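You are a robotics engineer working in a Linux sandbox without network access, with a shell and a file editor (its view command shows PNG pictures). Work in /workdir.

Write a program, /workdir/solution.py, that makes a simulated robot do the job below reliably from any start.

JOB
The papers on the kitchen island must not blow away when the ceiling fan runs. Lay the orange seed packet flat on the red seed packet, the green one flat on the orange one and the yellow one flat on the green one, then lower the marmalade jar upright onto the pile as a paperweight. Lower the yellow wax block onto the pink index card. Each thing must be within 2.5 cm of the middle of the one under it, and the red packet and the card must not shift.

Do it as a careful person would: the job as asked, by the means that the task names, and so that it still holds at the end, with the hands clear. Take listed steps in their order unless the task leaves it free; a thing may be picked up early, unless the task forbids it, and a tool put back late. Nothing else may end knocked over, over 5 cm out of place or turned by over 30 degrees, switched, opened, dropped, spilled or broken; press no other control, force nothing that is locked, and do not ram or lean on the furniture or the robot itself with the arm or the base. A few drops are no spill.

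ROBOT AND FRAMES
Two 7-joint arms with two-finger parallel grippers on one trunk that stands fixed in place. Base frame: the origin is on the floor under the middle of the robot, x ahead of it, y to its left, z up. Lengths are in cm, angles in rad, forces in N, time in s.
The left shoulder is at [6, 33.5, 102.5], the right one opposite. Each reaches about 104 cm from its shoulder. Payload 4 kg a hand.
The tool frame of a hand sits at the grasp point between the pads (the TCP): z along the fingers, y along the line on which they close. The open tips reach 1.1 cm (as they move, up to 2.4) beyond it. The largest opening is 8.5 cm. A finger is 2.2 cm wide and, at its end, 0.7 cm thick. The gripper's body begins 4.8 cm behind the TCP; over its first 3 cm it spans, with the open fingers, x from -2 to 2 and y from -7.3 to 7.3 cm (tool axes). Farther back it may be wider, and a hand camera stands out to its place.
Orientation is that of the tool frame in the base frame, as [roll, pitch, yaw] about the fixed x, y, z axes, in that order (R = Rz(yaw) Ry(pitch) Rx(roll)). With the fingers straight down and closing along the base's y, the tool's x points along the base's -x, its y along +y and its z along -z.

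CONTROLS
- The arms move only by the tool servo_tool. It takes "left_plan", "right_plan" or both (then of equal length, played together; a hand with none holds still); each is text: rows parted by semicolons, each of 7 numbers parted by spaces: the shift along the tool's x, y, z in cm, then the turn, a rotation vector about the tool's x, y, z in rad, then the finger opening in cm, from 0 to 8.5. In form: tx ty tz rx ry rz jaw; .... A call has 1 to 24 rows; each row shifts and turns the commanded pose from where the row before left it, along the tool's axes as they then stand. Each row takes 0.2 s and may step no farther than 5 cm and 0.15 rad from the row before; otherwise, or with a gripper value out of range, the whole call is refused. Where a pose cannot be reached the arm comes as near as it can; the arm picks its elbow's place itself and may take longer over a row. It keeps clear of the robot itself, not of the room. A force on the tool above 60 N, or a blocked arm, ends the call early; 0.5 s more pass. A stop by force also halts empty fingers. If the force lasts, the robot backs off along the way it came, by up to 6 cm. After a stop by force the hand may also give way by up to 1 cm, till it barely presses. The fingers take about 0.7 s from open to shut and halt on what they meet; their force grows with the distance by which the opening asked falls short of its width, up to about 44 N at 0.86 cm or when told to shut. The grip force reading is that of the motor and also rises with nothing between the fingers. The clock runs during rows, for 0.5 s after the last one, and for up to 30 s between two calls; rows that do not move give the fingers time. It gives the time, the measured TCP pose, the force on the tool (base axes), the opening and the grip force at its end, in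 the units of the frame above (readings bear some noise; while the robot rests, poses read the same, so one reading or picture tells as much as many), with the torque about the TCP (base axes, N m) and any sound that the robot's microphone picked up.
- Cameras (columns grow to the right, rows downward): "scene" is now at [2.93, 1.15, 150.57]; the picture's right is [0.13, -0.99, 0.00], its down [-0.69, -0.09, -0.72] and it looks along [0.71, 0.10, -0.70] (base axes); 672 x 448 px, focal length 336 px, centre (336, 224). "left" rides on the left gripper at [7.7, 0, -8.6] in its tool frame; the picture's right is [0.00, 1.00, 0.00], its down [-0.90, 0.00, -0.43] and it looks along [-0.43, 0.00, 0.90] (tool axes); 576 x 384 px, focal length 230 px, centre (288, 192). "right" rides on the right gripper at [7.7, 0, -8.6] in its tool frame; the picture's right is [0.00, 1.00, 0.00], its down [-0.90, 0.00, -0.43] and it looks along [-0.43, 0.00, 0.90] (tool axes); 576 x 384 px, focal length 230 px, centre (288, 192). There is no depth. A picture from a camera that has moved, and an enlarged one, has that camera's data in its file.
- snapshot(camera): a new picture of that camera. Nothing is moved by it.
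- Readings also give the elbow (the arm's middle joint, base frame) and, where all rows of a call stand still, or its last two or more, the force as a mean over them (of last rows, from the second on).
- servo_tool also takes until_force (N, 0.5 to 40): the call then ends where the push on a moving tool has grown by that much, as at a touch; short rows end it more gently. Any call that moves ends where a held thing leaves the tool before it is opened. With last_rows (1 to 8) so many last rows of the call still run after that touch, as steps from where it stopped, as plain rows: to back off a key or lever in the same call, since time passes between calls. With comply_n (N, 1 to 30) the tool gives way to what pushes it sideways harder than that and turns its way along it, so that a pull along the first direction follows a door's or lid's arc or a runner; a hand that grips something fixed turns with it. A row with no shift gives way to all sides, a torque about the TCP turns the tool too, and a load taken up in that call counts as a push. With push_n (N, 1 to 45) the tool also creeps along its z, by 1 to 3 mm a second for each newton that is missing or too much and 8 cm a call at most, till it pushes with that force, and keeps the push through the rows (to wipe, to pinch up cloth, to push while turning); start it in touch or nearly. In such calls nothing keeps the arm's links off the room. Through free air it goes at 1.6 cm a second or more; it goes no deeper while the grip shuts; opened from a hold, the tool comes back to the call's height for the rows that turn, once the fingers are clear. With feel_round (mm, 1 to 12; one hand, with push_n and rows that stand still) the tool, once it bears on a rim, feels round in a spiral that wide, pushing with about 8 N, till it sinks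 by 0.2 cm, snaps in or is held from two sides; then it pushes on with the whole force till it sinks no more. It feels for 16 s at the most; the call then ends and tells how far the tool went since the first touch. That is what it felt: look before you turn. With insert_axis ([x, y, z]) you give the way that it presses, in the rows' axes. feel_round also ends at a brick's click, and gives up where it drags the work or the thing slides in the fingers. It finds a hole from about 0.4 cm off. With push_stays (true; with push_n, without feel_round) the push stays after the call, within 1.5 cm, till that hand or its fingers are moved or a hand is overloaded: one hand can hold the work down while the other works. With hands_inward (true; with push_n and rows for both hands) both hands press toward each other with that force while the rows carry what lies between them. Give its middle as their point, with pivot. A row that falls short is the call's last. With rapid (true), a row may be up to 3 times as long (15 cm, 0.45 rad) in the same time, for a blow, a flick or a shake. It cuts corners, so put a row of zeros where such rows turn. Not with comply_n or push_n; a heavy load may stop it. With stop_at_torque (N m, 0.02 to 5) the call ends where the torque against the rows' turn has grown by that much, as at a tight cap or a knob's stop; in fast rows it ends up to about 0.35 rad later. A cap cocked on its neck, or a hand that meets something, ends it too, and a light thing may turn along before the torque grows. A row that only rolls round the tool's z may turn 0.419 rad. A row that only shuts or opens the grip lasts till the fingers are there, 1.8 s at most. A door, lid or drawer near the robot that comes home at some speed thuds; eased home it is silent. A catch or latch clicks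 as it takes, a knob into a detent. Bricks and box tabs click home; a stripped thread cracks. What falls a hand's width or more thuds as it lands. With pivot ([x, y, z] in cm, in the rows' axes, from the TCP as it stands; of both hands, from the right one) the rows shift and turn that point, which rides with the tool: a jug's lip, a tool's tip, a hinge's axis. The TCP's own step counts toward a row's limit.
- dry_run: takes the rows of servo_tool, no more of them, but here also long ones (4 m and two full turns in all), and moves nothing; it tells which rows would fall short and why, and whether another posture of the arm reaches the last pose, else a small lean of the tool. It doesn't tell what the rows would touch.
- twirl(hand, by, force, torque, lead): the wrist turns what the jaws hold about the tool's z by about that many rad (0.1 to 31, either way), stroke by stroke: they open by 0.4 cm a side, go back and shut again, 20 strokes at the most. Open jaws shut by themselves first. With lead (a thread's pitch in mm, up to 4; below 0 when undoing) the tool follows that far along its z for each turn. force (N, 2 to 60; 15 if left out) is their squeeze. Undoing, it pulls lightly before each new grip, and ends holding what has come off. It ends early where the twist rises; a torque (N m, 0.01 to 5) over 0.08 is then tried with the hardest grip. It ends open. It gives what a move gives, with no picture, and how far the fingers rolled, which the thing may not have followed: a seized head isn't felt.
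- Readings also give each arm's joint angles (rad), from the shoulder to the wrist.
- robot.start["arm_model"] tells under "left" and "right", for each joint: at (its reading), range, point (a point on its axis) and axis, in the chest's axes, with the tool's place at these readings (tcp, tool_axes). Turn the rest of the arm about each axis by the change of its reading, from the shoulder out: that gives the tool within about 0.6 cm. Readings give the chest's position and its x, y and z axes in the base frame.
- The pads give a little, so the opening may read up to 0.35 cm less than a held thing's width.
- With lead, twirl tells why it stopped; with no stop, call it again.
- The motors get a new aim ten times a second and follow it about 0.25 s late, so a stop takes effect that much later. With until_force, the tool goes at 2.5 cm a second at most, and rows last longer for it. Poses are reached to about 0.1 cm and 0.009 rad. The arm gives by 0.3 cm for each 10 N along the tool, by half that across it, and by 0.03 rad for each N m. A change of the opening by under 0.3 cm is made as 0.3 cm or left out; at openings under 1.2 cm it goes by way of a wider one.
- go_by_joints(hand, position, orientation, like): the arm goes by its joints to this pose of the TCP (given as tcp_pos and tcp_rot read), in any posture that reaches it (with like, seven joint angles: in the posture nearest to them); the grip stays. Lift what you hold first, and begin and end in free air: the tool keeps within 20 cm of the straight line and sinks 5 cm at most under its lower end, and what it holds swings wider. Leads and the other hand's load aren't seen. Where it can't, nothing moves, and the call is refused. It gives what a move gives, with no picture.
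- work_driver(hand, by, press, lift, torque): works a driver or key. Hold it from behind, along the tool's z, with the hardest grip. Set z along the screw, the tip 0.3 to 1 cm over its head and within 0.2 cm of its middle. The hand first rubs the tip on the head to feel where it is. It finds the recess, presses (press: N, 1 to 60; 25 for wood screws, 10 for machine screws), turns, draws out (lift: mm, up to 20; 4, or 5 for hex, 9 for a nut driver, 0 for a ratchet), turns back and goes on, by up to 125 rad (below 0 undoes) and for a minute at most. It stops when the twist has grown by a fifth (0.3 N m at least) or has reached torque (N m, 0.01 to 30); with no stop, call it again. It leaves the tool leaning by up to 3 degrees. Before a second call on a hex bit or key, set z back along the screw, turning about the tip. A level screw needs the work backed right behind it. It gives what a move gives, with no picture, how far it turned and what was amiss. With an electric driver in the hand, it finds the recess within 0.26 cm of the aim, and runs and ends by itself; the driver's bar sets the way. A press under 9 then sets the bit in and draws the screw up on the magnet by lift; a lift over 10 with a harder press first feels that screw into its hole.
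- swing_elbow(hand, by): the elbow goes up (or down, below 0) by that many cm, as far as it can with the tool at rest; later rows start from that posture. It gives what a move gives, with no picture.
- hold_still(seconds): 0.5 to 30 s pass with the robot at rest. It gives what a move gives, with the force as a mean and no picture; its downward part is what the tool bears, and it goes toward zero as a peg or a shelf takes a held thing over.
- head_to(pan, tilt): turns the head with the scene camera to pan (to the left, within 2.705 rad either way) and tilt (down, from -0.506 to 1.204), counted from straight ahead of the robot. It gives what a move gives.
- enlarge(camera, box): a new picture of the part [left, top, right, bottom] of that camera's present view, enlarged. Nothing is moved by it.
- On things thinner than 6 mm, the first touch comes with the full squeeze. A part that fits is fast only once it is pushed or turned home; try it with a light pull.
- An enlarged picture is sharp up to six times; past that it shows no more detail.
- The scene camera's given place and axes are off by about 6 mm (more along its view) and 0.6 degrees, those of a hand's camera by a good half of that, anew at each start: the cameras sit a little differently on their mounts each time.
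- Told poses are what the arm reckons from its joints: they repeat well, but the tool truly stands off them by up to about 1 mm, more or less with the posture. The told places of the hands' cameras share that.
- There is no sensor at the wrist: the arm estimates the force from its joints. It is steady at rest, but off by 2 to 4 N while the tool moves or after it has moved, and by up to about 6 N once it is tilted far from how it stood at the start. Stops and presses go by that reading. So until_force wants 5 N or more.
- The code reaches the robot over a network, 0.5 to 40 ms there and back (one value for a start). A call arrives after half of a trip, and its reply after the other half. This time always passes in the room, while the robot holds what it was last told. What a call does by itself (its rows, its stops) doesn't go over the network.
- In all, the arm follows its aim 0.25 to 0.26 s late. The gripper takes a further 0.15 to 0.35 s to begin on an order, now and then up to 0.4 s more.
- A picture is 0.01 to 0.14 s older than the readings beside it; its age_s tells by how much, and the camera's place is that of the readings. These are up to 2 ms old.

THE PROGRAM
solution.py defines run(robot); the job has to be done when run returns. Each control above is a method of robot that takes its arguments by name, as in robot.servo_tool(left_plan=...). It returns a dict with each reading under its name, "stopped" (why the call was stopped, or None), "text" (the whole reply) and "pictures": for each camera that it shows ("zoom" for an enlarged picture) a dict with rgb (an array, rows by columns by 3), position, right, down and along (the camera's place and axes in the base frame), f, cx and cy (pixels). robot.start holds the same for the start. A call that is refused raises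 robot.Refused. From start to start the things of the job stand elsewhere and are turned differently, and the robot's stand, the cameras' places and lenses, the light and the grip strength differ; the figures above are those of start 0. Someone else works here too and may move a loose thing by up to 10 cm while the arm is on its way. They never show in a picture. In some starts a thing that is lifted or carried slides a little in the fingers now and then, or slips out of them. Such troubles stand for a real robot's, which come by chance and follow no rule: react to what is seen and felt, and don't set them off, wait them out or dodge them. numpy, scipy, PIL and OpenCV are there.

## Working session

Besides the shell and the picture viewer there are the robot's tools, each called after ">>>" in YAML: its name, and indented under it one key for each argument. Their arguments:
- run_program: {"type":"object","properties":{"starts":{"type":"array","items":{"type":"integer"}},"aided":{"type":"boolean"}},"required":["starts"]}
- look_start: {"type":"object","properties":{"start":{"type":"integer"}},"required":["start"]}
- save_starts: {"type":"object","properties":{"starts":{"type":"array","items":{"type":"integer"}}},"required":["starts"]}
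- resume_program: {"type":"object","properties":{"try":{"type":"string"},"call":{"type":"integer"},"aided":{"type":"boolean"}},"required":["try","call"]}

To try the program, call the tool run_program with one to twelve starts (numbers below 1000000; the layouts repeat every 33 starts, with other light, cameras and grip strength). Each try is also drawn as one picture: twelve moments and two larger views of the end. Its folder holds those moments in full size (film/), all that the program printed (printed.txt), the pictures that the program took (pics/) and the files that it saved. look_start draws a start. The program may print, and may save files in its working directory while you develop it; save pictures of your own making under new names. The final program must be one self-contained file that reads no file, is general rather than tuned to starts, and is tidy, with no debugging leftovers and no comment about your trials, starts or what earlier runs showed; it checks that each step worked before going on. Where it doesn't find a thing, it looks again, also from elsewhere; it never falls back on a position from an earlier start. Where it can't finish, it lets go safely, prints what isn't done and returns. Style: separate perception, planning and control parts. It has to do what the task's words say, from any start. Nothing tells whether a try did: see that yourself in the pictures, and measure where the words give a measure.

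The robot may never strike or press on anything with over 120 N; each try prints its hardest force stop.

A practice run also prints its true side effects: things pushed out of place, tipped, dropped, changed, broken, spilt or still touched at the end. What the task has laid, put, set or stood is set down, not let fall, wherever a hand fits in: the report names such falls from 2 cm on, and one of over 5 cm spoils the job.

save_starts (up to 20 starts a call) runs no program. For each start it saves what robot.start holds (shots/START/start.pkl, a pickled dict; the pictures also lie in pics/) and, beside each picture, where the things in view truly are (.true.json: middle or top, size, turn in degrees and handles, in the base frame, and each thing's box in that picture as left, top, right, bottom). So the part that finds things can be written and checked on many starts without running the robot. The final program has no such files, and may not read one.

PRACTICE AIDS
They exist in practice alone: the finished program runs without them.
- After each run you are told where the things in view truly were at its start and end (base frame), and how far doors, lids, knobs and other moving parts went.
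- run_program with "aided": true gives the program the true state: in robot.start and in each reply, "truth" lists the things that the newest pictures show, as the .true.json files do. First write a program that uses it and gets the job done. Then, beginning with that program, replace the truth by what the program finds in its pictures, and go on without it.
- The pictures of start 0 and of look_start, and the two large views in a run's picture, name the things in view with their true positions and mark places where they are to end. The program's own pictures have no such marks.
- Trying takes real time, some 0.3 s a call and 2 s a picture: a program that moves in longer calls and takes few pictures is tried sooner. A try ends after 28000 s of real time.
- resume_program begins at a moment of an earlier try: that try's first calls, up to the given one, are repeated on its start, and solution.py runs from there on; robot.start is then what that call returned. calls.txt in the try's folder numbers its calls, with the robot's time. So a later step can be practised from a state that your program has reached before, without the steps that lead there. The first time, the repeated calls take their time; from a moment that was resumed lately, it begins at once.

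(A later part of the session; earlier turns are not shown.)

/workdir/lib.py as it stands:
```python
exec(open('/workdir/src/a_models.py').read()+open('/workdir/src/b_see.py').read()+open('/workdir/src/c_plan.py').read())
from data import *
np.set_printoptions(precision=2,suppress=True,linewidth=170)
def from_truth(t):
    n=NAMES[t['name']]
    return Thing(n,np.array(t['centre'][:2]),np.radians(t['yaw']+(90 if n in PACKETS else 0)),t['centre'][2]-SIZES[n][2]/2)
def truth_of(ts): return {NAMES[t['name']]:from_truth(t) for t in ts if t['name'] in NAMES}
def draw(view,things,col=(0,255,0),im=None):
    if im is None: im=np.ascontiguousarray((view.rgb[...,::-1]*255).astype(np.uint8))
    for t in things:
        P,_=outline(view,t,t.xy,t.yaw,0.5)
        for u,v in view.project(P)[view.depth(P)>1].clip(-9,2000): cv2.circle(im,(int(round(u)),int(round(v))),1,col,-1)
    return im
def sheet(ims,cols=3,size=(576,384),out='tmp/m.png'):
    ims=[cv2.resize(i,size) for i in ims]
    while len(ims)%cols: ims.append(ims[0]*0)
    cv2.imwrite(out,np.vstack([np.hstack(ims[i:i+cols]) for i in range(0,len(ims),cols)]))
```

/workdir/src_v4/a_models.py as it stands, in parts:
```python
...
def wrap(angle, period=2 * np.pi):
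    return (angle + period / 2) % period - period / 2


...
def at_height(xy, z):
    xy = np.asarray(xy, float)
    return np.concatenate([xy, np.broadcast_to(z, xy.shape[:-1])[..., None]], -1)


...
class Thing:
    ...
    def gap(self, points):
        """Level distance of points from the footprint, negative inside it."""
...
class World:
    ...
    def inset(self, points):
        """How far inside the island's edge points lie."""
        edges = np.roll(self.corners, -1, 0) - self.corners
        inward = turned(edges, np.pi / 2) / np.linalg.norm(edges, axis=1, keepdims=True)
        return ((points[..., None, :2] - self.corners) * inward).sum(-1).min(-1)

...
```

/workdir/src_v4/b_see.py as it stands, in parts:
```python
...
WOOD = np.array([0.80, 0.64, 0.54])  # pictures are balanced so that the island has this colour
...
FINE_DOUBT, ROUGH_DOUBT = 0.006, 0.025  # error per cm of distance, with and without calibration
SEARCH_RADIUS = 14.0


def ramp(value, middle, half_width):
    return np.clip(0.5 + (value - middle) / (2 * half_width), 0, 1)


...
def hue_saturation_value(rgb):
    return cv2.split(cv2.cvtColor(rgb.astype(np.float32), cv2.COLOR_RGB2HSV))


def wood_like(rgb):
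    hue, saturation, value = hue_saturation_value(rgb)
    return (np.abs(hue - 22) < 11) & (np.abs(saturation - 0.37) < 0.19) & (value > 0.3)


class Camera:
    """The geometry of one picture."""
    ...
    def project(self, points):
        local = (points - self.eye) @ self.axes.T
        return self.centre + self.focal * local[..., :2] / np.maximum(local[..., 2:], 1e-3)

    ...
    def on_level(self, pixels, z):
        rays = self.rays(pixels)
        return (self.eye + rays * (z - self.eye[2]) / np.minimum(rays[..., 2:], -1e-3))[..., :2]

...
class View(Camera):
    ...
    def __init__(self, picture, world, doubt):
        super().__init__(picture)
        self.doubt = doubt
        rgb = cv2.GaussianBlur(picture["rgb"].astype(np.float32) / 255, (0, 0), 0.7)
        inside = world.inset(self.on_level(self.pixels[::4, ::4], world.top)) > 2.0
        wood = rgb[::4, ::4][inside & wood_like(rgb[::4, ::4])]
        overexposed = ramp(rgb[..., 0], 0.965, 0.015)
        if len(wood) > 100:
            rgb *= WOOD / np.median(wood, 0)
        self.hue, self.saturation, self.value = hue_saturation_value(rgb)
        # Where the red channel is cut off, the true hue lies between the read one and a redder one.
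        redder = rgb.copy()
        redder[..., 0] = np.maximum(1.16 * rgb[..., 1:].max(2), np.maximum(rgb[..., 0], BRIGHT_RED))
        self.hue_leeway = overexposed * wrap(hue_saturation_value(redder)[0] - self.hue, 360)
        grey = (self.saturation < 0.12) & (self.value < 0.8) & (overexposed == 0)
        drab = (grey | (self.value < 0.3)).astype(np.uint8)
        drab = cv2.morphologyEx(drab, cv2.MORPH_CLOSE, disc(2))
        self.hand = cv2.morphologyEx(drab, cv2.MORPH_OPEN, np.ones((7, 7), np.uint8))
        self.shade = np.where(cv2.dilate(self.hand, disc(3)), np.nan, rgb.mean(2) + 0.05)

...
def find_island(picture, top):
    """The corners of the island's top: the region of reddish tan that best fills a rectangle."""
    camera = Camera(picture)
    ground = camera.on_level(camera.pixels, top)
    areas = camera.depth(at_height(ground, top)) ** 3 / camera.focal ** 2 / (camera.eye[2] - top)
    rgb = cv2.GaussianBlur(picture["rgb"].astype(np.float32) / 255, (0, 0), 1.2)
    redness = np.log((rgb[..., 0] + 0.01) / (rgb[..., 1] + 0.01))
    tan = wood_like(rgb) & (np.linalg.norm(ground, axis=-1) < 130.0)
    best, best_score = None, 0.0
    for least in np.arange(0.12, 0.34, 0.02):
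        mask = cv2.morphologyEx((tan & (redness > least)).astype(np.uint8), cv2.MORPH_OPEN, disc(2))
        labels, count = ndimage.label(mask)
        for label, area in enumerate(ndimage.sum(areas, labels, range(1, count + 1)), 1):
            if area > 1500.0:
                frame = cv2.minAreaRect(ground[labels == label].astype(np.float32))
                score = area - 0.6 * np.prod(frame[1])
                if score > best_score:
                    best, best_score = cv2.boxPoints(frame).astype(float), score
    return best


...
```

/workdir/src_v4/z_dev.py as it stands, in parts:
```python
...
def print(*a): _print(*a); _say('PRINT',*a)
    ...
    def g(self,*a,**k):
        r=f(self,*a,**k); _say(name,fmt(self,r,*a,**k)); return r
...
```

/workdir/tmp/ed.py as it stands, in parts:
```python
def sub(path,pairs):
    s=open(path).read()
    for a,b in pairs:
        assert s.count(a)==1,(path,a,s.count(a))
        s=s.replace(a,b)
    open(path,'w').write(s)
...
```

View /workdir/tmp/m.png

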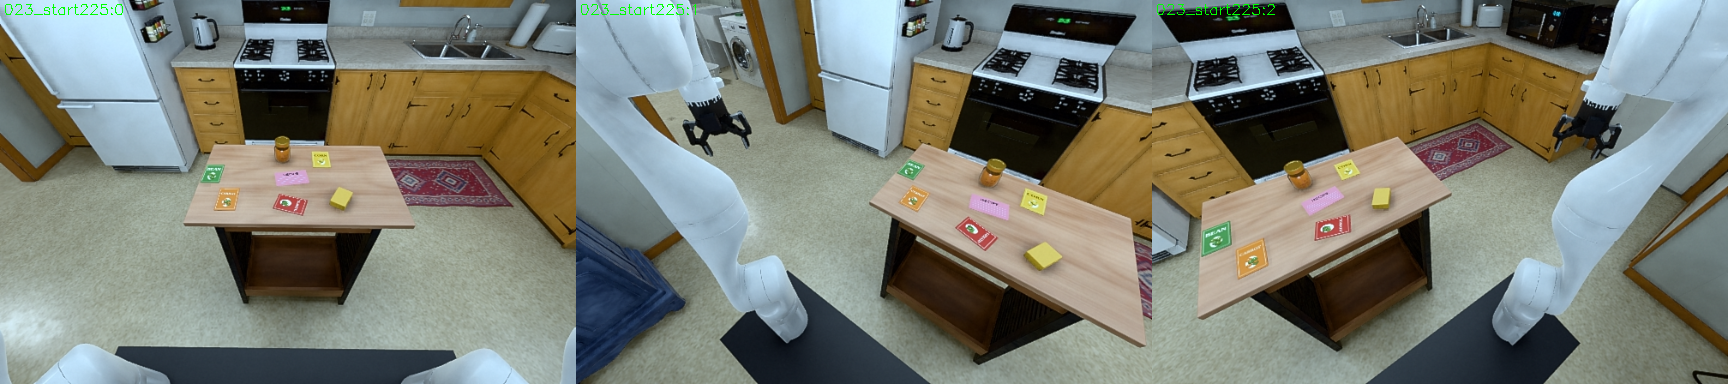

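```bash
cd /workdir; cat data.py; cat tmp/ev3.py | head -60; cat > tmp/cast.py <<'E'
import sys; sys.path.insert(0,'.')
from lib import *
L=pickle.load(open('runs/023_start225/log.pkl','rb')); e=L[0]; rgb=cv2.imdecode(e['png'],1)
cam=Camera(dict(e['pic'],rgb=rgb)); g=cam.on_level(cam.pixels,88.)
m=(g[...,0]>50)&(g[...,0]<85)&(abs(g[...,1])<30)
px=cv2.GaussianBlur(rgb.astype(np.float32)/255,(0,0),1.2)
h,s,v=hue_saturation_value(px)
print(np.median(px[m],0),[np.percentile(a[m],[10,50,80]) for a in (h,s,v,np.log(px[...,0]/px[...,1]))])
E
python3 tmp/cast.py
```

```text
import pickle,glob,json,cv2,numpy as np,os
NAMES={'carrot seed packet':'orange packet','tomato seed packet':'red packet','bean seed packet':'green packet','corn seed packet':'yellow packet','marmalade jar':'marmalade jar','beeswax block':'wax block','batch card':'index card'}
def frames(pattern='runs/00[67]*'):
    for r in sorted(glob.glob(pattern)):
        L=pickle.load(open(r+'/log.pkl','rb'))
        for k,e in enumerate(L):
            e['run']=os.path.basename(r); e['k']=k
            e['pic']=dict(e['pic'],rgb=cv2.imdecode(e['png'],1))
            yield e
def proj(p,P):
    D=np.asarray(P,float)-p['position']
    return np.stack([D@p['right'],D@p['down']],-1)/(D@p['along'])[...,None]*p['f']+[p['cx'],p['cy']],D@p['along']
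# stateless check of follow_things on logged pictures under other exposures
import sys; sys.path.insert(0,'.')
from lib import *
import collections
from multiprocessing import Pool
def expose(rgb,wood_raw,target,cast=(1,1,1)):
    return np.clip(rgb.astype(np.float32)*target/wood_raw*np.array(cast),0,255).astype(np.uint8)
def ref(e):
    w=e['world']
    if 'truth' in e['read']:
        T=truth_of(e['read']['truth']); W=World(88.,e['corners'],T)
    else: W=World(w['top'],w['corners'],{m:Thing(**b) for m,b in w['things'].items()})
    return W
def one(run):
    out=[]; errs={'left':[],'right':[]}; corners=None; wr={}
    for e in frames(run):
        s=e['cam']
        if s=='scene':
            if e['box'] is None and e['k']<3: corners=find_island(e['pic'],88.)
            continue
        e['corners']=corners; W=ref(e)
        tcp=np.array(e['read'][s+'_tcp_pos']); ax=Rotation.from_euler('xyz',e['read'][s+'_tcp_rot']).as_matrix()
        v=View(e['pic'],W,.006); raw=e['pic']['rgb']
        if s not in wr: wr[s]=np.median(raw[(W.inset(v.on_level(v.pixels,88.))>2)&wood_like(raw/255)][:,0])
        if e['opening'][s]==8.5:
            m=mount_error(v,tcp,ax)
            if m is not None: errs[s].append(m)
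        if not errs[s] or e['k']%STEP: continue
        for target in TARGETS:
            if target and (wr[s]>225): continue
            v=View(dict(e['pic'],rgb=expose(raw,wr[s],target) if target else raw),W,.006); v.eye+=ax@np.median(errs[s],0)
            for n,t in W.things.items():
                if t.doubt>.55 or t.top>v.eye[2]-4 or np.linalg.norm(t.xy-tcp[:2])>25: continue
                ev=v.evidence(n,obstructions(t,W)); S=fit(v,ev,t)
                if S.shown>.5: out.append((target,n,S.meets(.3,.8),likeness(v,ev,t)<.4,np.linalg.norm(S.thing.xy-t.xy) if 'truth' in e['read'] else np.nan,'%s:%d:%s'%(e['run'],e['k'],n[:3]),S.match,max([likeness(v,v.evidence(m,[]),t) for m in (RED,ORANGE,YELLOW,CARD) if PAINTS[m][0]!=PAINTS[n][0]]) if n!=JAR and S.meets(.5,.8) else 0))
    return out
TARGETS=eval(sys.argv[1]); STEP=int(sys.argv[2])
R=sum(Pool(2).map(one,sorted(sum((glob.glob(p) for p in sys.argv[3:]),[]))),[])
for target in TARGETS:
    print('target',target)
    for n in SIZES:
        r=[x for x in R if x[0]==target and x[1]==n]
        if not r: continue
        er=[x[4] for x in r if x[2] and np.isfinite(x[4])] or [0]
        print('  %-14s n %3d seen %.2f lost %.2f err %s'%(n,len(r),np.mean([x[2] for x in r]),np.mean([x[3] and not x[2] for x in r]),np.percentile(er,[50,95,100])),'conf %.2f'%np.mean([x[7]>.6 for x in r]),' '.join(x[5] for x in sorted(r,key=lambda x:x[6])[:3] if not x[2]))
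[0.73 0.66 0.59] [array([28.45, 31.93, 34.22]), array([0.14, 0.2 , 0.27]), array([0.68, 0.73, 0.76]), array([0.06, 0.1 , 0.14])]
```

>>> save_starts:
  starts: [225,2000,2001,2002,2003,2004,2005,2006,2007,2008,2009,2010,2011,2012,2013,2014,2015,2016,2017,2018]

```text
shots/225: start.pkl, pics/000_scene.true.json, pics/000_right.true.json, pics/000_left.true.json
shots/2000: start.pkl, pics/000_scene.true.json, pics/000_right.true.json, pics/000_left.true.json
shots/2001: start.pkl, pics/000_scene.true.json, pics/000_right.true.json, pics/000_left.true.json
shots/2002: start.pkl, pics/000_scene.true.json, pics/000_right.true.json, pics/000_left.true.json
shots/2003: start.pkl, pics/000_scene.true.json, pics/000_right.true.json, pics/000_left.true.json
shots/2004: start.pkl, pics/000_scene.true.json, pics/000_right.true.json, pics/000_left.true.json
shots/2005: start.pkl, pics/000_scene.true.json, pics/000_right.true.json, pics/000_left.true.json
shots/2006: start.pkl, pics/000_scene.true.json, pics/000_right.true.json, pics/000_left.true.json
shots/2007: start.pkl, pics/000_scene.true.json, pics/000_right.true.json, pics/000_left.true.json
shots/2008: start.pkl, pics/000_scene.true.json, pics/000_right.true.json, pics/000_left.true.json
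shots/2009: start.pkl, pics/000_scene.true.json, pics/000_right.true.json, pics/000_left.true.json
shots/2010: start.pkl, pics/000_scene.true.json, pics/000_right.true.json, pics/000_left.true.json
shots/2011: start.pkl, pics/000_scene.true.json, pics/000_right.true.json, pics/000_left.true.json
shots/2012: start.pkl, pics/000_scene.true.json, pics/000_right.true.json, pics/000_left.true.json
shots/2013: start.pkl, pics/000_scene.true.json, pics/000_right.true.json, pics/000_left.true.json
shots/2014: start.pkl, pics/000_scene.true.json, pics/000_right.true.json, pics/000_left.true.json
shots/2015: start.pkl, pics/000_scene.true.json, pics/000_right.true.json, pics/000_left.true.json
shots/2016: start.pkl, pics/000_scene.true.json, pics/000_right.true.json, pics/000_left.true.json
shots/2017: start.pkl, pics/000_scene.true.json, pics/000_right.true.json, pics/000_left.true.json
shots/2018: start.pkl, pics/000_scene.true.json, pics/000_right.true.json, pics/000_left.true.json
```

>>> save_starts:
  starts: [2019,2020,2021,2022,2023,2024,2025,2026,2027,2028,2029,2030,2031,2032,2033,2034,2035,2036,2037,2038]

```text
shots/2019: start.pkl, pics/000_scene.true.json, pics/000_right.true.json, pics/000_left.true.json
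shots/2020: start.pkl, pics/000_scene.true.json, pics/000_right.true.json, pics/000_left.true.json
shots/2021: start.pkl, pics/000_scene.true.json, pics/000_right.true.json, pics/000_left.true.json
shots/2022: start.pkl, pics/000_scene.true.json, pics/000_right.true.json, pics/000_left.true.json
shots/2023: start.pkl, pics/000_scene.true.json, pics/000_right.true.json, pics/000_left.true.json
shots/2024: start.pkl, pics/000_scene.true.json, pics/000_right.true.json, pics/000_left.true.json
shots/2025: start.pkl, pics/000_scene.true.json, pics/000_right.true.json, pics/000_left.true.json
shots/2026: start.pkl, pics/000_scene.true.json, pics/000_right.true.json, pics/000_left.true.json
shots/2027: start.pkl, pics/000_scene.true.json, pics/000_right.true.json, pics/000_left.true.json
shots/2028: start.pkl, pics/000_scene.true.json, pics/000_right.true.json, pics/000_left.true.json
shots/2029: start.pkl, pics/000_scene.true.json, pics/000_right.true.json, pics/000_left.true.json
shots/2030: start.pkl, pics/000_scene.true.json, pics/000_right.true.json, pics/000_left.true.json
shots/2031: start.pkl, pics/000_scene.true.json, pics/000_right.true.json, pics/000_left.true.json
shots/2032: start.pkl, pics/000_scene.true.json, pics/000_right.true.json, pics/000_left.true.json
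shots/2033: start.pkl, pics/000_scene.true.json, pics/000_right.true.json, pics/000_left.true.json
shots/2034: start.pkl, pics/000_scene.true.json, pics/000_right.true.json, pics/000_left.true.json
shots/2035: start.pkl, pics/000_scene.true.json, pics/000_right.true.json, pics/000_left.true.json
shots/2036: start.pkl, pics/000_scene.true.json, pics/000_right.true.json, pics/000_left.true.json
shots/2037: start.pkl, pics/000_scene.true.json, pics/000_right.true.json, pics/000_left.true.json
shots/2038: start.pkl, pics/000_scene.true.json, pics/000_right.true.json, pics/000_left.true.json
```

>>> save_starts:
  starts: [2039,2040,2041,2042,2043,2044,2045,2046,2047,2048,2049,2050,2051,2052,2053,2054,2055,2056,2057,2058]

```text
shots/2039: start.pkl, pics/000_scene.true.json, pics/000_right.true.json, pics/000_left.true.json
shots/2040: start.pkl, pics/000_scene.true.json, pics/000_right.true.json, pics/000_left.true.json
shots/2041: start.pkl, pics/000_scene.true.json, pics/000_right.true.json, pics/000_left.true.json
shots/2042: start.pkl, pics/000_scene.true.json, pics/000_right.true.json, pics/000_left.true.json
shots/2043: start.pkl, pics/000_scene.true.json, pics/000_right.true.json, pics/000_left.true.json
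shots/2044: start.pkl, pics/000_scene.true.json, pics/000_right.true.json, pics/000_left.true.json
shots/2045: start.pkl, pics/000_scene.true.json, pics/000_right.true.json, pics/000_left.true.json
shots/2046: start.pkl, pics/000_scene.true.json, pics/000_right.true.json, pics/000_left.true.json
shots/2047: start.pkl, pics/000_scene.true.json, pics/000_right.true.json, pics/000_left.true.json
shots/2048: start.pkl, pics/000_scene.true.json, pics/000_right.true.json, pics/000_left.true.json
shots/2049: start.pkl, pics/000_scene.true.json, pics/000_right.true.json, pics/000_left.true.json
shots/2050: start.pkl, pics/000_scene.true.json, pics/000_right.true.json, pics/000_left.true.json
shots/2051: start.pkl, pics/000_scene.true.json, pics/000_right.true.json, pics/000_left.true.json
shots/2052: start.pkl, pics/000_scene.true.json, pics/000_right.true.json, pics/000_left.true.json
shots/2053: start.pkl, pics/000_scene.true.json, pics/000_right.true.json, pics/000_left.true.json
shots/2054: start.pkl, pics/000_scene.true.json, pics/000_right.true.json, pics/000_left.true.json
shots/2055: start.pkl, pics/000_scene.true.json, pics/000_right.true.json, pics/000_left.true.json
shots/2056: start.pkl, pics/000_scene.true.json, pics/000_right.true.json, pics/000_left.true.json
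shots/2057: start.pkl, pics/000_scene.true.json, pics/000_right.true.json, pics/000_left.true.json
shots/2058: start.pkl, pics/000_scene.true.json, pics/000_right.true.json, pics/000_left.true.json
```

>>> save_starts:
  starts: [2059,2060,2061,2062,2063,2064,2065,2066,2067,2068,2069,2070,2071,2072,2073,2074,2075,2076,2077,2078]

```text
shots/2059: start.pkl, pics/000_scene.true.json, pics/000_right.true.json, pics/000_left.true.json
shots/2060: start.pkl, pics/000_scene.true.json, pics/000_right.true.json, pics/000_left.true.json
shots/2061: start.pkl, pics/000_scene.true.json, pics/000_right.true.json, pics/000_left.true.json
shots/2062: start.pkl, pics/000_scene.true.json, pics/000_right.true.json, pics/000_left.true.json
shots/2063: start.pkl, pics/000_scene.true.json, pics/000_right.true.json, pics/000_left.true.json
shots/2064: start.pkl, pics/000_scene.true.json, pics/000_right.true.json, pics/000_left.true.json
shots/2065: start.pkl, pics/000_scene.true.json, pics/000_right.true.json, pics/000_left.true.json
shots/2066: start.pkl, pics/000_scene.true.json, pics/000_right.true.json, pics/000_left.true.json
shots/2067: start.pkl, pics/000_scene.true.json, pics/000_right.true.json, pics/000_left.true.json
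shots/2068: start.pkl, pics/000_scene.true.json, pics/000_right.true.json, pics/000_left.true.json
shots/2069: start.pkl, pics/000_scene.true.json, pics/000_right.true.json, pics/000_left.true.json
shots/2070: start.pkl, pics/000_scene.true.json, pics/000_right.true.json, pics/000_left.true.json
shots/2071: start.pkl, pics/000_scene.true.json, pics/000_right.true.json, pics/000_left.true.json
shots/2072: start.pkl, pics/000_scene.true.json, pics/000_right.true.json, pics/000_left.true.json
shots/2073: start.pkl, pics/000_scene.true.json, pics/000_right.true.json, pics/000_left.true.json
shots/2074: start.pkl, pics/000_scene.true.json, pics/000_right.true.json, pics/000_left.true.json
shots/2075: start.pkl, pics/000_scene.true.json, pics/000_right.true.json, pics/000_left.true.json
shots/2076: start.pkl, pics/000_scene.true.json, pics/000_right.true.json, pics/000_left.true.json
shots/2077: start.pkl, pics/000_scene.true.json, pics/000_right.true.json, pics/000_left.true.json
shots/2078: start.pkl, pics/000_scene.true.json, pics/000_right.true.json, pics/000_left.true.json
```

>>> save_starts:
  starts: [2079,2080,2081,2082,2083,2084,2085,2086,2087,2088,2089,2090,2091,2092,2093,2094,2095,2096,2097,2098]

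```text
shots/2079: start.pkl, pics/000_scene.true.json, pics/000_right.true.json, pics/000_left.true.json
shots/2080: start.pkl, pics/000_scene.true.json, pics/000_right.true.json, pics/000_left.true.json
shots/2081: start.pkl, pics/000_scene.true.json, pics/000_right.true.json, pics/000_left.true.json
shots/2082: start.pkl, pics/000_scene.true.json, pics/000_right.true.json, pics/000_left.true.json
shots/2083: start.pkl, pics/000_scene.true.json, pics/000_right.true.json, pics/000_left.true.json
shots/2084: start.pkl, pics/000_scene.true.json, pics/000_right.true.json, pics/000_left.true.json
shots/2085: start.pkl, pics/000_scene.true.json, pics/000_right.true.json, pics/000_left.true.json
shots/2086: start.pkl, pics/000_scene.true.json, pics/000_right.true.json, pics/000_left.true.json
shots/2087: start.pkl, pics/000_scene.true.json, pics/000_right.true.json, pics/000_left.true.json
shots/2088: start.pkl, pics/000_scene.true.json, pics/000_right.true.json, pics/000_left.true.json
shots/2089: start.pkl, pics/000_scene.true.json, pics/000_right.true.json, pics/000_left.true.json
shots/2090: start.pkl, pics/000_scene.true.json, pics/000_right.true.json, pics/000_left.true.json
shots/2091: start.pkl, pics/000_scene.true.json, pics/000_right.true.json, pics/000_left.true.json
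shots/2092: start.pkl, pics/000_scene.true.json, pics/000_right.true.json, pics/000_left.true.json
shots/2093: start.pkl, pics/000_scene.true.json, pics/000_right.true.json, pics/000_left.true.json
shots/2094: start.pkl, pics/000_scene.true.json, pics/000_right.true.json, pics/000_left.true.json
shots/2095: start.pkl, pics/000_scene.true.json, pics/000_right.true.json, pics/000_left.true.json
shots/2096: start.pkl, pics/000_scene.true.json, pics/000_right.true.json, pics/000_left.true.json
shots/2097: start.pkl, pics/000_scene.true.json, pics/000_right.true.json, pics/000_left.true.json
shots/2098: start.pkl, pics/000_scene.true.json, pics/000_right.true.json, pics/000_left.true.json
```

>>> save_starts:
  starts: [2099,2100,2101,2102,2103,2104,2105,2106,2107,2108,2109,2110,2111,2112,2113,2114,2115,2116,2117,2118]

```text
shots/2099: start.pkl, pics/000_scene.true.json, pics/000_right.true.json, pics/000_left.true.json
shots/2100: start.pkl, pics/000_scene.true.json, pics/000_right.true.json, pics/000_left.true.json
shots/2101: start.pkl, pics/000_scene.true.json, pics/000_right.true.json, pics/000_left.true.json
shots/2102: start.pkl, pics/000_scene.true.json, pics/000_right.true.json, pics/000_left.true.json
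shots/2103: start.pkl, pics/000_scene.true.json, pics/000_right.true.json, pics/000_left.true.json
shots/2104: start.pkl, pics/000_scene.true.json, pics/000_right.true.json, pics/000_left.true.json
shots/2105: start.pkl, pics/000_scene.true.json, pics/000_right.true.json, pics/000_left.true.json
shots/2106: start.pkl, pics/000_scene.true.json, pics/000_right.true.json, pics/000_left.true.json
shots/2107: start.pkl, pics/000_scene.true.json, pics/000_right.true.json, pics/000_left.true.json
shots/2108: start.pkl, pics/000_scene.true.json, pics/000_right.true.json, pics/000_left.true.json
shots/2109: start.pkl, pics/000_scene.true.json, pics/000_right.true.json, pics/000_left.true.json
shots/2110: start.pkl, pics/000_scene.true.json, pics/000_right.true.json, pics/000_left.true.json
shots/2111: start.pkl, pics/000_scene.true.json, pics/000_right.true.json, pics/000_left.true.json
shots/2112: start.pkl, pics/000_scene.true.json, pics/000_right.true.json, pics/000_left.true.json
shots/2113: start.pkl, pics/000_scene.true.json, pics/000_right.true.json, pics/000_left.true.json
shots/2114: start.pkl, pics/000_scene.true.json, pics/000_right.true.json, pics/000_left.true.json
shots/2115: start.pkl, pics/000_scene.true.json, pics/000_right.true.json, pics/000_left.true.json
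shots/2116: start.pkl, pics/000_scene.true.json, pics/000_right.true.json, pics/000_left.true.json
shots/2117: start.pkl, pics/000_scene.true.json, pics/000_right.true.json, pics/000_left.true.json
shots/2118: start.pkl, pics/000_scene.true.json, pics/000_right.true.json, pics/000_left.true.json
```

```bash
cd /workdir; cat shots/225/pics/000_scene.true.json | head -60; ls tmp/*.py; cat tmp/chk.py | head -50
```

```text
{"time_s": 0.0, "things": [{"name": "carrot seed packet", "centre": [59.0, 21.7, 88.2], "size": [7.5, 11.0, 0.4], "yaw": -90.0, "tilt": 0, "foot_top_z": [88.0, 88.4], "box": [241, 282, 273, 311]}, {"name": "tomato seed packet", "centre": [56.7, -1.1, 88.2], "size": [7.5, 11.0, 0.4], "yaw": 164.0, "tilt": 0, "foot_top_z": [88.0, 88.4], "box": [312, 288, 355, 316]}, {"name": "bean seed packet", "centre": [72.6, 30.1, 88.2], "size": [7.5, 11.0, 0.4], "yaw": -90.0, "tilt": 0, "foot_top_z": [88.0, 88.4], "box": [226, 254, 257, 276]}, {"name": "corn seed packet", "centre": [82.4, -14.1, 88.2], "size": [7.5, 11.0, 0.4], "yaw": -90.0, "tilt": 0, "foot_top_z": [88.0, 88.4], "box": [357, 237, 379, 256]}, {"name": "marmalade jar", "centre": [82.6, 2.4, 92.7], "size": [6.8, 6.5, 9.5], "yaw": 127.0, "tilt": 0, "foot_top_z": [88.0, 97.5], "box": [314, 221, 333, 251]}, {"name": "beeswax block", "centre": [58.7, -19.1, 89.3], "size": [8.0, 5.6, 2.6], "yaw": 149.0, "tilt": 0, "foot_top_z": [88.0, 90.6], "box": [380, 279, 407, 308]}, {"name": "batch card", "centre": [70.5, -1.5, 88.1], "size": [12.7, 7.6, 0.2], "yaw": -81.0, "tilt": 0, "foot_top_z": [88.0, 88.2], "box": [315, 259, 356, 279]}]}tmp/bad.py
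tmp/c_plan_before.py
tmp/cast.py
tmp/chk.py
tmp/col.py
tmp/e1.py
tmp/e2.py
tmp/e3.py
tmp/e4.py
tmp/ed.py
tmp/ev.py
tmp/ev2.py
tmp/ev3.py
tmp/ev4.py
tmp/faults_base.py
tmp/faults_blind.py
tmp/faults_drop.py
tmp/hull.py
tmp/isl.py
tmp/isl2.py
tmp/isl3.py
tmp/jarlook.py
tmp/prof.py
tmp/raw.py
tmp/rep.py
tmp/sc.py
tmp/sc2.py
tmp/show.py
tmp/sv.py
tmp/sv2.py
tmp/tips.py
tmp/vis.py
import sys; sys.path.insert(0,'.')
from lib import *
import glob
for d in sorted(sum([glob.glob(a) for a in sys.argv[1:]],[])):
  L=pickle.load(open(f'{d}/log.pkl','rb'))
  for k,e in enumerate(L):
    if not e['loads']: continue
    w=World(e['world']['top'],e['world']['corners'],{m:Thing(m,b['xy'],b['yaw'],b['z']) for m,b in e['world']['things'].items()})
    for s,l in e['loads'].items():
        t,f=room(w,e['pose'][s][None],8.5,Load(**l))
        if t[0]<1.8: print(d,k,l['name'],e['pose'][s],t,f)
```

```bash
cd /workdir; cat tmp/isl3.py; cat tmp/sv2.py; cat > tmp/cast.py <<'E'
import sys; sys.path.insert(0,'.')
from lib import *
from multiprocessing import Pool
def one(s):
    S=pickle.load(open(f'shots/{s}/start.pkl','rb')); T=truth_of(json.load(open(f'shots/{s}/pics/000_scene.true.json'))['things']); out=[]
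    pts=np.array([t.xy for t in T.values()],np.float32)
    if len(pts)<5: return out
    hull=cv2.convexHull(pts)[:,0].astype(float)
    for c,p in S['pictures'].items():
        cam=Camera(p); g=cam.on_level(cam.pixels[::2,::2],88.)
        m=World(88.,hull).inset(g)>-3
        for t in T.values(): m&=t.gap(g)>1.5
        px=cv2.GaussianBlur(p['rgb'].astype(np.float32)/255,(0,0),1.2)[::2,::2]
        h,sa,v=hue_saturation_value(px); m&=(sa>.08)&(v>.3)&(h<60)
        if m.sum()>300: out.append((s,c,np.median(px[m],0),wood_like(px)[m].mean()))
    return out
R=sum(Pool(2).map(one,sorted(os.listdir('shots'),key=int)),[])
pickle.dump(R,open('tmp/cast.pkl','wb'))
for c in ('scene','left','right'):
    r=[x for x in R if x[1]==c]; W=np.array([x[2] for x in r]); h,s,v=[a.ravel() for a in hue_saturation_value(W[None])]
    print(c,len(r))
    for n,a in (('r/g',np.log(W[:,0]/W[:,1])),('g/b',np.log(W[:,1]/W[:,2])),('h',h),('s',s),('v',v),('like',np.array([x[3] for x in r]))): print('  ',n,np.percentile(a,[0,1,5,25,50,75,95,99,100]),'sd %.3f'%a.std())
    print([(x[0],round(x[3],2)) for x in sorted(r,key=lambda x:x[3])[:8]])
E
OMP_NUM_THREADS=1 python3 tmp/cast.py
```

```text
import sys; sys.path.insert(0,'.')
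from lib import *
for s in range(40):
    st=pickle.load(open(f'shots/{s}/start.pkl','rb')); v=View(st['pictures']['scene'],0.012); c=find_island(v,88.)
    print(s,None if c is None else sorted([int(np.linalg.norm(c[1]-c[0])),int(np.linalg.norm(c[2]-c[1]))]), None if c is None else World(88,c).inset(c.mean(0))>0,end=' | ')
import sys; sys.path.insert(0,'.')
from lib import *
ims=[]
for e in frames():
    if e['k']==1: c=find_island(View(e['pic'],0),88.)
    if e['k']==2:
        T=truth_of(e['read']['truth']); v=View(e['pic'],0.012); w=World(88.,c); v.balance(v.bare_wood(w)); ev=v.evidence(YELLOW,[])
        out=[]
        for n in (YELLOW,BLOCK,JAR):
            S=search(v,ev,Thing(n,None,0.,88.),w.places(.8))
            out.append(n[:3]+' '+' '.join('%.2f%s'%(s.match,'*' if np.linalg.norm(s.thing.xy-T[n].xy)<3.5 else '') for s in S))
        print(e['run'],' | '.join(out))
        if len(ims)<12:
          for n in (YELLOW,BLOCK,JAR):
            u=v.project(at_height(T[n].xy,T[n].top)).astype(int); box=(slice(max(u[1]-40,0),max(u[1]-40,0)+90),slice(u[0]-45,u[0]+45))
            ims.append(np.hstack([e['pic']['rgb'][box][...,::-1],np.repeat((np.nan_to_num(ev[box],nan=.5)*255).astype(np.uint8)[...,None],3,2)]))
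sheet(ims,3,(480,240))
scene 240
   r/g [0.1  0.18 0.21 0.25 0.27 0.3  0.34 0.36 0.4 ] sd 0.041
   g/b [0.11 0.11 0.15 0.19 0.22 0.26 0.31 0.36 0.37] sd 0.050
   h [17.45 18.56 20.39 22.1  23.36 24.59 25.99 26.74 30.65] sd 1.823
   s [0.2  0.26 0.3  0.36 0.39 0.43 0.47 0.5  0.52] sd 0.052
   v [0.5  0.58 0.62 0.7  0.76 0.83 0.92 0.98 0.99] sd 0.092
   like [0.65 0.87 0.94 0.97 0.99 0.99 1.   1.   1.  ] sd 0.032
[('225', np.float64(0.65)), ('2114', np.float64(0.83)), ('2028', np.float64(0.86)), ('2084', np.float64(0.89)), ('2013', np.float64(0.9)), ('2094', np.float64(0.9)), ('1039', np.float64(0.91)), ('15', np.float64(0.93))]
left 231
   r/g [0.17 0.18 0.2  0.24 0.26 0.29 0.32 0.36 0.39] sd 0.038
   g/b [0.1  0.11 0.14 0.18 0.21 0.24 0.3  0.36 0.39] sd 0.050
   h [17.52 18.32 19.79 21.91 23.25 24.57 26.08 27.16 30.39] sd 1.986
   s [0.25 0.27 0.29 0.34 0.38 0.41 0.46 0.49 0.54] sd 0.051
   v [0.56 0.59 0.61 0.71 0.77 0.84 0.94 0.97 1.  ] sd 0.096
   like [0.62 0.83 0.94 0.97 0.99 1.   1.   1.   1.  ] sd 0.040
[('2013', np.float64(0.62)), ('1049', np.float64(0.68)), ('1067', np.float64(0.82)), ('2039', np.float64(0.86)), ('2061', np.float64(0.87)), ('1045', np.float64(0.88)), ('2105', np.float64(0.88)), ('1016', np.float64(0.9))]
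right 240
   r/g [0.14 0.16 0.2  0.25 0.27 0.3  0.34 0.37 0.42] sd 0.043
   g/b [0.06 0.09 0.14 0.18 0.22 0.26 0.32 0.35 0.38] sd 0.054
   h [14.87 17.66 20.14 21.9  23.21 24.56 26.49 28.44 32.6 ] sd 2.126
   s [0.2  0.24 0.29 0.35 0.38 0.42 0.47 0.51 0.52] sd 0.056
   v [0.54 0.57 0.61 0.7  0.78 0.83 0.93 0.97 1.  ] sd 0.095
   like [0.63 0.77 0.93 0.97 0.99 1.   1.   1.   1.  ] sd 0.045
[('2056', np.float64(0.63)), ('2077', np.float64(0.67)), ('2013', np.float64(0.77)), ('2114', np.float64(0.78)), ('1033', np.float64(0.78)), ('1055', np.float64(0.82)), ('2028', np.float64(0.84)), ('2051', np.float64(0.9))]
```

```bash
cd /workdir; cp src/b_see.py tmp/b_see_old.py; python3 - <<'E'
import sys; sys.path.insert(0,'tmp')
from ed import *
sub('src/b_see.py',[('''def wood_like(rgb):
    hue, saturation, value = hue_saturation_value(rgb)
    return (np.abs(hue - 22) < 11) & (np.abs(saturation - 0.37) < 0.19) & (value > 0.3)
''','''def wood_like(rgb, slack=1.0):
    hue, saturation, value = hue_saturation_value(rgb)
    return (np.abs(wrap(hue - 23, 360)) < 11 * slack) & (value > 0.3) \\
        & (np.abs(saturation - 0.35) < 0.17 * slack)


def balancing_gains(samples):
    """Factors for red, green and blue that give the wood among some pixels the colour WOOD."""
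    gains = np.ones(3)
    for slack in (1.8, 1.0, 0.7):
        wood = samples[wood_like(samples[None] * gains, slack)[0]] if len(samples) else []
        if len(wood) > 100:
            gains = WOOD / np.median(wood, 0)
    return gains
'''),
('''        wood = rgb[::4, ::4][inside & wood_like(rgb[::4, ::4])]
        overexposed = ramp(rgb[..., 0], 0.965, 0.015)
        if len(wood) > 100:
            rgb *= WOOD / np.median(wood, 0)
''','''        overexposed = ramp(rgb[..., 0], 0.965, 0.015)
        rgb *= balancing_gains(rgb[::4, ::4][inside])
'''),
('''    redness = np.log(''','''    rgb *= balancing_gains(rgb[np.linalg.norm(ground - MID_REACH, axis=-1) < 22.0])
    redness = np.log('''),
("np.arange(0.12, 0.34, 0.02)","np.arange(0.08, 0.19, 0.02)"),
('''SEARCH_RADIUS = 14.0
''','''SEARCH_RADIUS = 14.0
MID_REACH = np.array([60.0, 0.0])  # what both hands reach well; the island's colour is read there
''')])
E
cat > tmp/isl4.py <<'E'
import sys; sys.path.insert(0,'.')
from lib import *
from multiprocessing import Pool
old={}; exec(open('src/a_models.py').read()+open('tmp/b_see_old.py').read(),old)
CASTS=[(0,0,0),(-.17,0,0),(.17,0,0),(0,-.2,0),(0,.2,0),(-.15,-.17,0),(.15,.17,0),(-.13,.13,0),(.13,-.13,0),(0,0,.5),(0,0,1.0),(.1,.1,1.05)]
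def one(d):
    L=pickle.load(open(d+'/log.pkl','rb')); out=[]
    ref=L[-1]['world']['corners']
    e=L[0]; rgb=cv2.imdecode(e['png'],1); cam=Camera(dict(e['pic'],rgb=rgb))
    w=np.median(rgb[np.linalg.norm(cam.on_level(cam.pixels,88.)-[60,0],axis=-1)<20],0)/255
    if ref is None: ref=find_island(dict(e['pic'],rgb=rgb),88.)
    for a,b,v in CASTS:
        if a or b or v:
            t=np.exp([.27+a,0,-.22-b]); t=t/t[0]*(v or min(w[0],.85)); im=np.clip(rgb*(t/w),0,255).astype(np.uint8)
        else: im=rgb
        r=[]
        for f in (old['find_island'],find_island):
            c=f(dict(e['pic'],rgb=im),88.)
            r.append(99 if c is None else np.linalg.norm(c[:,None]-ref,axis=-1).min(1).max())
        out.append(r)
    return out
D=sorted(sum((glob.glob(p) for p in sys.argv[1:]),[]))
R=np.array(Pool(2).map(one,D))
for k,c in enumerate(CASTS): print(c,'old bad',(R[:,k,0]>4).sum(),'new bad',(R[:,k,1]>4).sum(),np.percentile(R[:,k,1],[50,90,100]),[D[i][5:] for i in np.argsort(-R[:,k,1])[:3] if R[i,k,1]>4])
E
time OMP_NUM_THREADS=1 python3 tmp/isl4.py 'runs/02[023]*'
```

```text
(0, 0, 0) old bad 3 new bad 3 [ 0.94  2.26 30.56] ['023_start227', '023_start228', '020_start223']
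(-0.17, 0, 0) old bad 34 new bad 2 [0.89 1.99 7.68] ['023_start228', '020_start223']
(0.17, 0, 0) old bad 9 new bad 3 [ 0.89  2.03 30.47] ['023_start227', '023_start228', '020_start223']
(0, -0.2, 0) old bad 36 new bad 9 [ 1.12 64.74 99.  ] ['020_start212', '020_start245', '020_start229']
(0, 0.2, 0) old bad 34 new bad 4 [ 0.93  3.25 30.47] ['023_start227', '023_start228', '020_start223']
(-0.15, -0.17, 0) old bad 36 new bad 4 [ 0.89  3.83 99.  ] ['022_start215', '023_start227', '023_start228']
(0.15, 0.17, 0) old bad 33 new bad 4 [ 0.89  3.49 30.47] ['023_start227', '023_start228', '020_start223']
(-0.13, 0.13, 0) old bad 36 new bad 3 [ 0.85  1.87 30.09] ['023_start227', '023_start228', '020_start223']
(0.13, -0.13, 0) old bad 36 new bad 4 [ 0.85  3.6  99.  ] ['022_start215', '023_start227', '023_start228']
(0, 0, 0.5) old bad 3 new bad 3 [ 0.85  2.26 30.09] ['023_start227', '023_start228', '020_start223']
(0, 0, 1.0) old bad 11 new bad 11 [ 1.65 18.6  99.  ] ['023_start209', '022_start209', '023_start227']
(0.1, 0.1, 1.05) old bad 27 new bad 20 [ 8.01 99.   99.  ] ['020_start163', '020_start200', '020_start201']
real	0m42.862s
user	1m8.151s
sys	0m8.143s
```

```bash
cd /workdir; cat > tmp/isl5.py <<'E'
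import sys; sys.path.insert(0,'.')
from lib import *
ims=[]
for s in sys.argv[1:]:
    d,k,c=s.split(':'); a,b,v=eval(c)
    L=pickle.load(open(f'runs/{d}/log.pkl','rb')); e=L[int(k)]; rgb=cv2.imdecode(e['png'],1); cam=Camera(dict(e['pic'],rgb=rgb))
    w=np.median(rgb[np.linalg.norm(cam.on_level(cam.pixels,88.)-[60,0],axis=-1)<20],0)/255
    if a or b or v:
        t=np.exp([.27+a,0,-.22-b]); t=t/t[0]*(v or min(w[0],.85)); rgb=np.clip(rgb*(t/w),0,255).astype(np.uint8)
    c=find_island(dict(e['pic'],rgb=rgb),88.); im=np.ascontiguousarray(rgb[...,::-1])
    for cc,col in ((L[-1]['world']['corners'],(0,255,0)),(c,(255,0,0))):
        if cc is not None: cv2.polylines(im,[cam.project(at_height(cc,88.)).round().astype(np.int32)],True,col,1)
    cv2.putText(im,s,(3,14),0,0.5,(0,0,255),1); ims.append(im); print(s,c if c is None else c.ravel())
sheet(ims,3,(560,374))
E
python3 tmp/isl5.py 023_start227:0:0,0,0 023_start227:1:0,0,0 023_start228:0:0,0,0 020_start223:0:0,0,0 020_start212:0:0,-.2,0 020_start245:0:0,-.2,0 023_start209:0:0,0,1 020_start163:0:.1,.1,1.05 022_start215:0:-.15,-.17,0
```

```text
023_start227:0:0,0,0 [ 38.05 -54.6   85.12 -54.64  85.2   23.69  38.13  23.74]
023_start227:1:0,0,0 [ 37.29  24.24  37.46 -79.15  84.57 -79.07  84.41  24.32]
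023_start228:0:0,0,0 [ 38.78  23.04  39.31 -53.01  85.19 -52.68  84.66  23.37]
020_start223:0:0,0,0 [ 23.97  39.67  24.45 -38.25  74.04 -37.94  73.56  39.98]
020_start212:0:0,-.2,0 None
020_start245:0:0,-.2,0 None
023_start209:0:0,0,1 None
020_start163:0:.1,.1,1.05 None
022_start215:0:-.15,-.17,0 None
```

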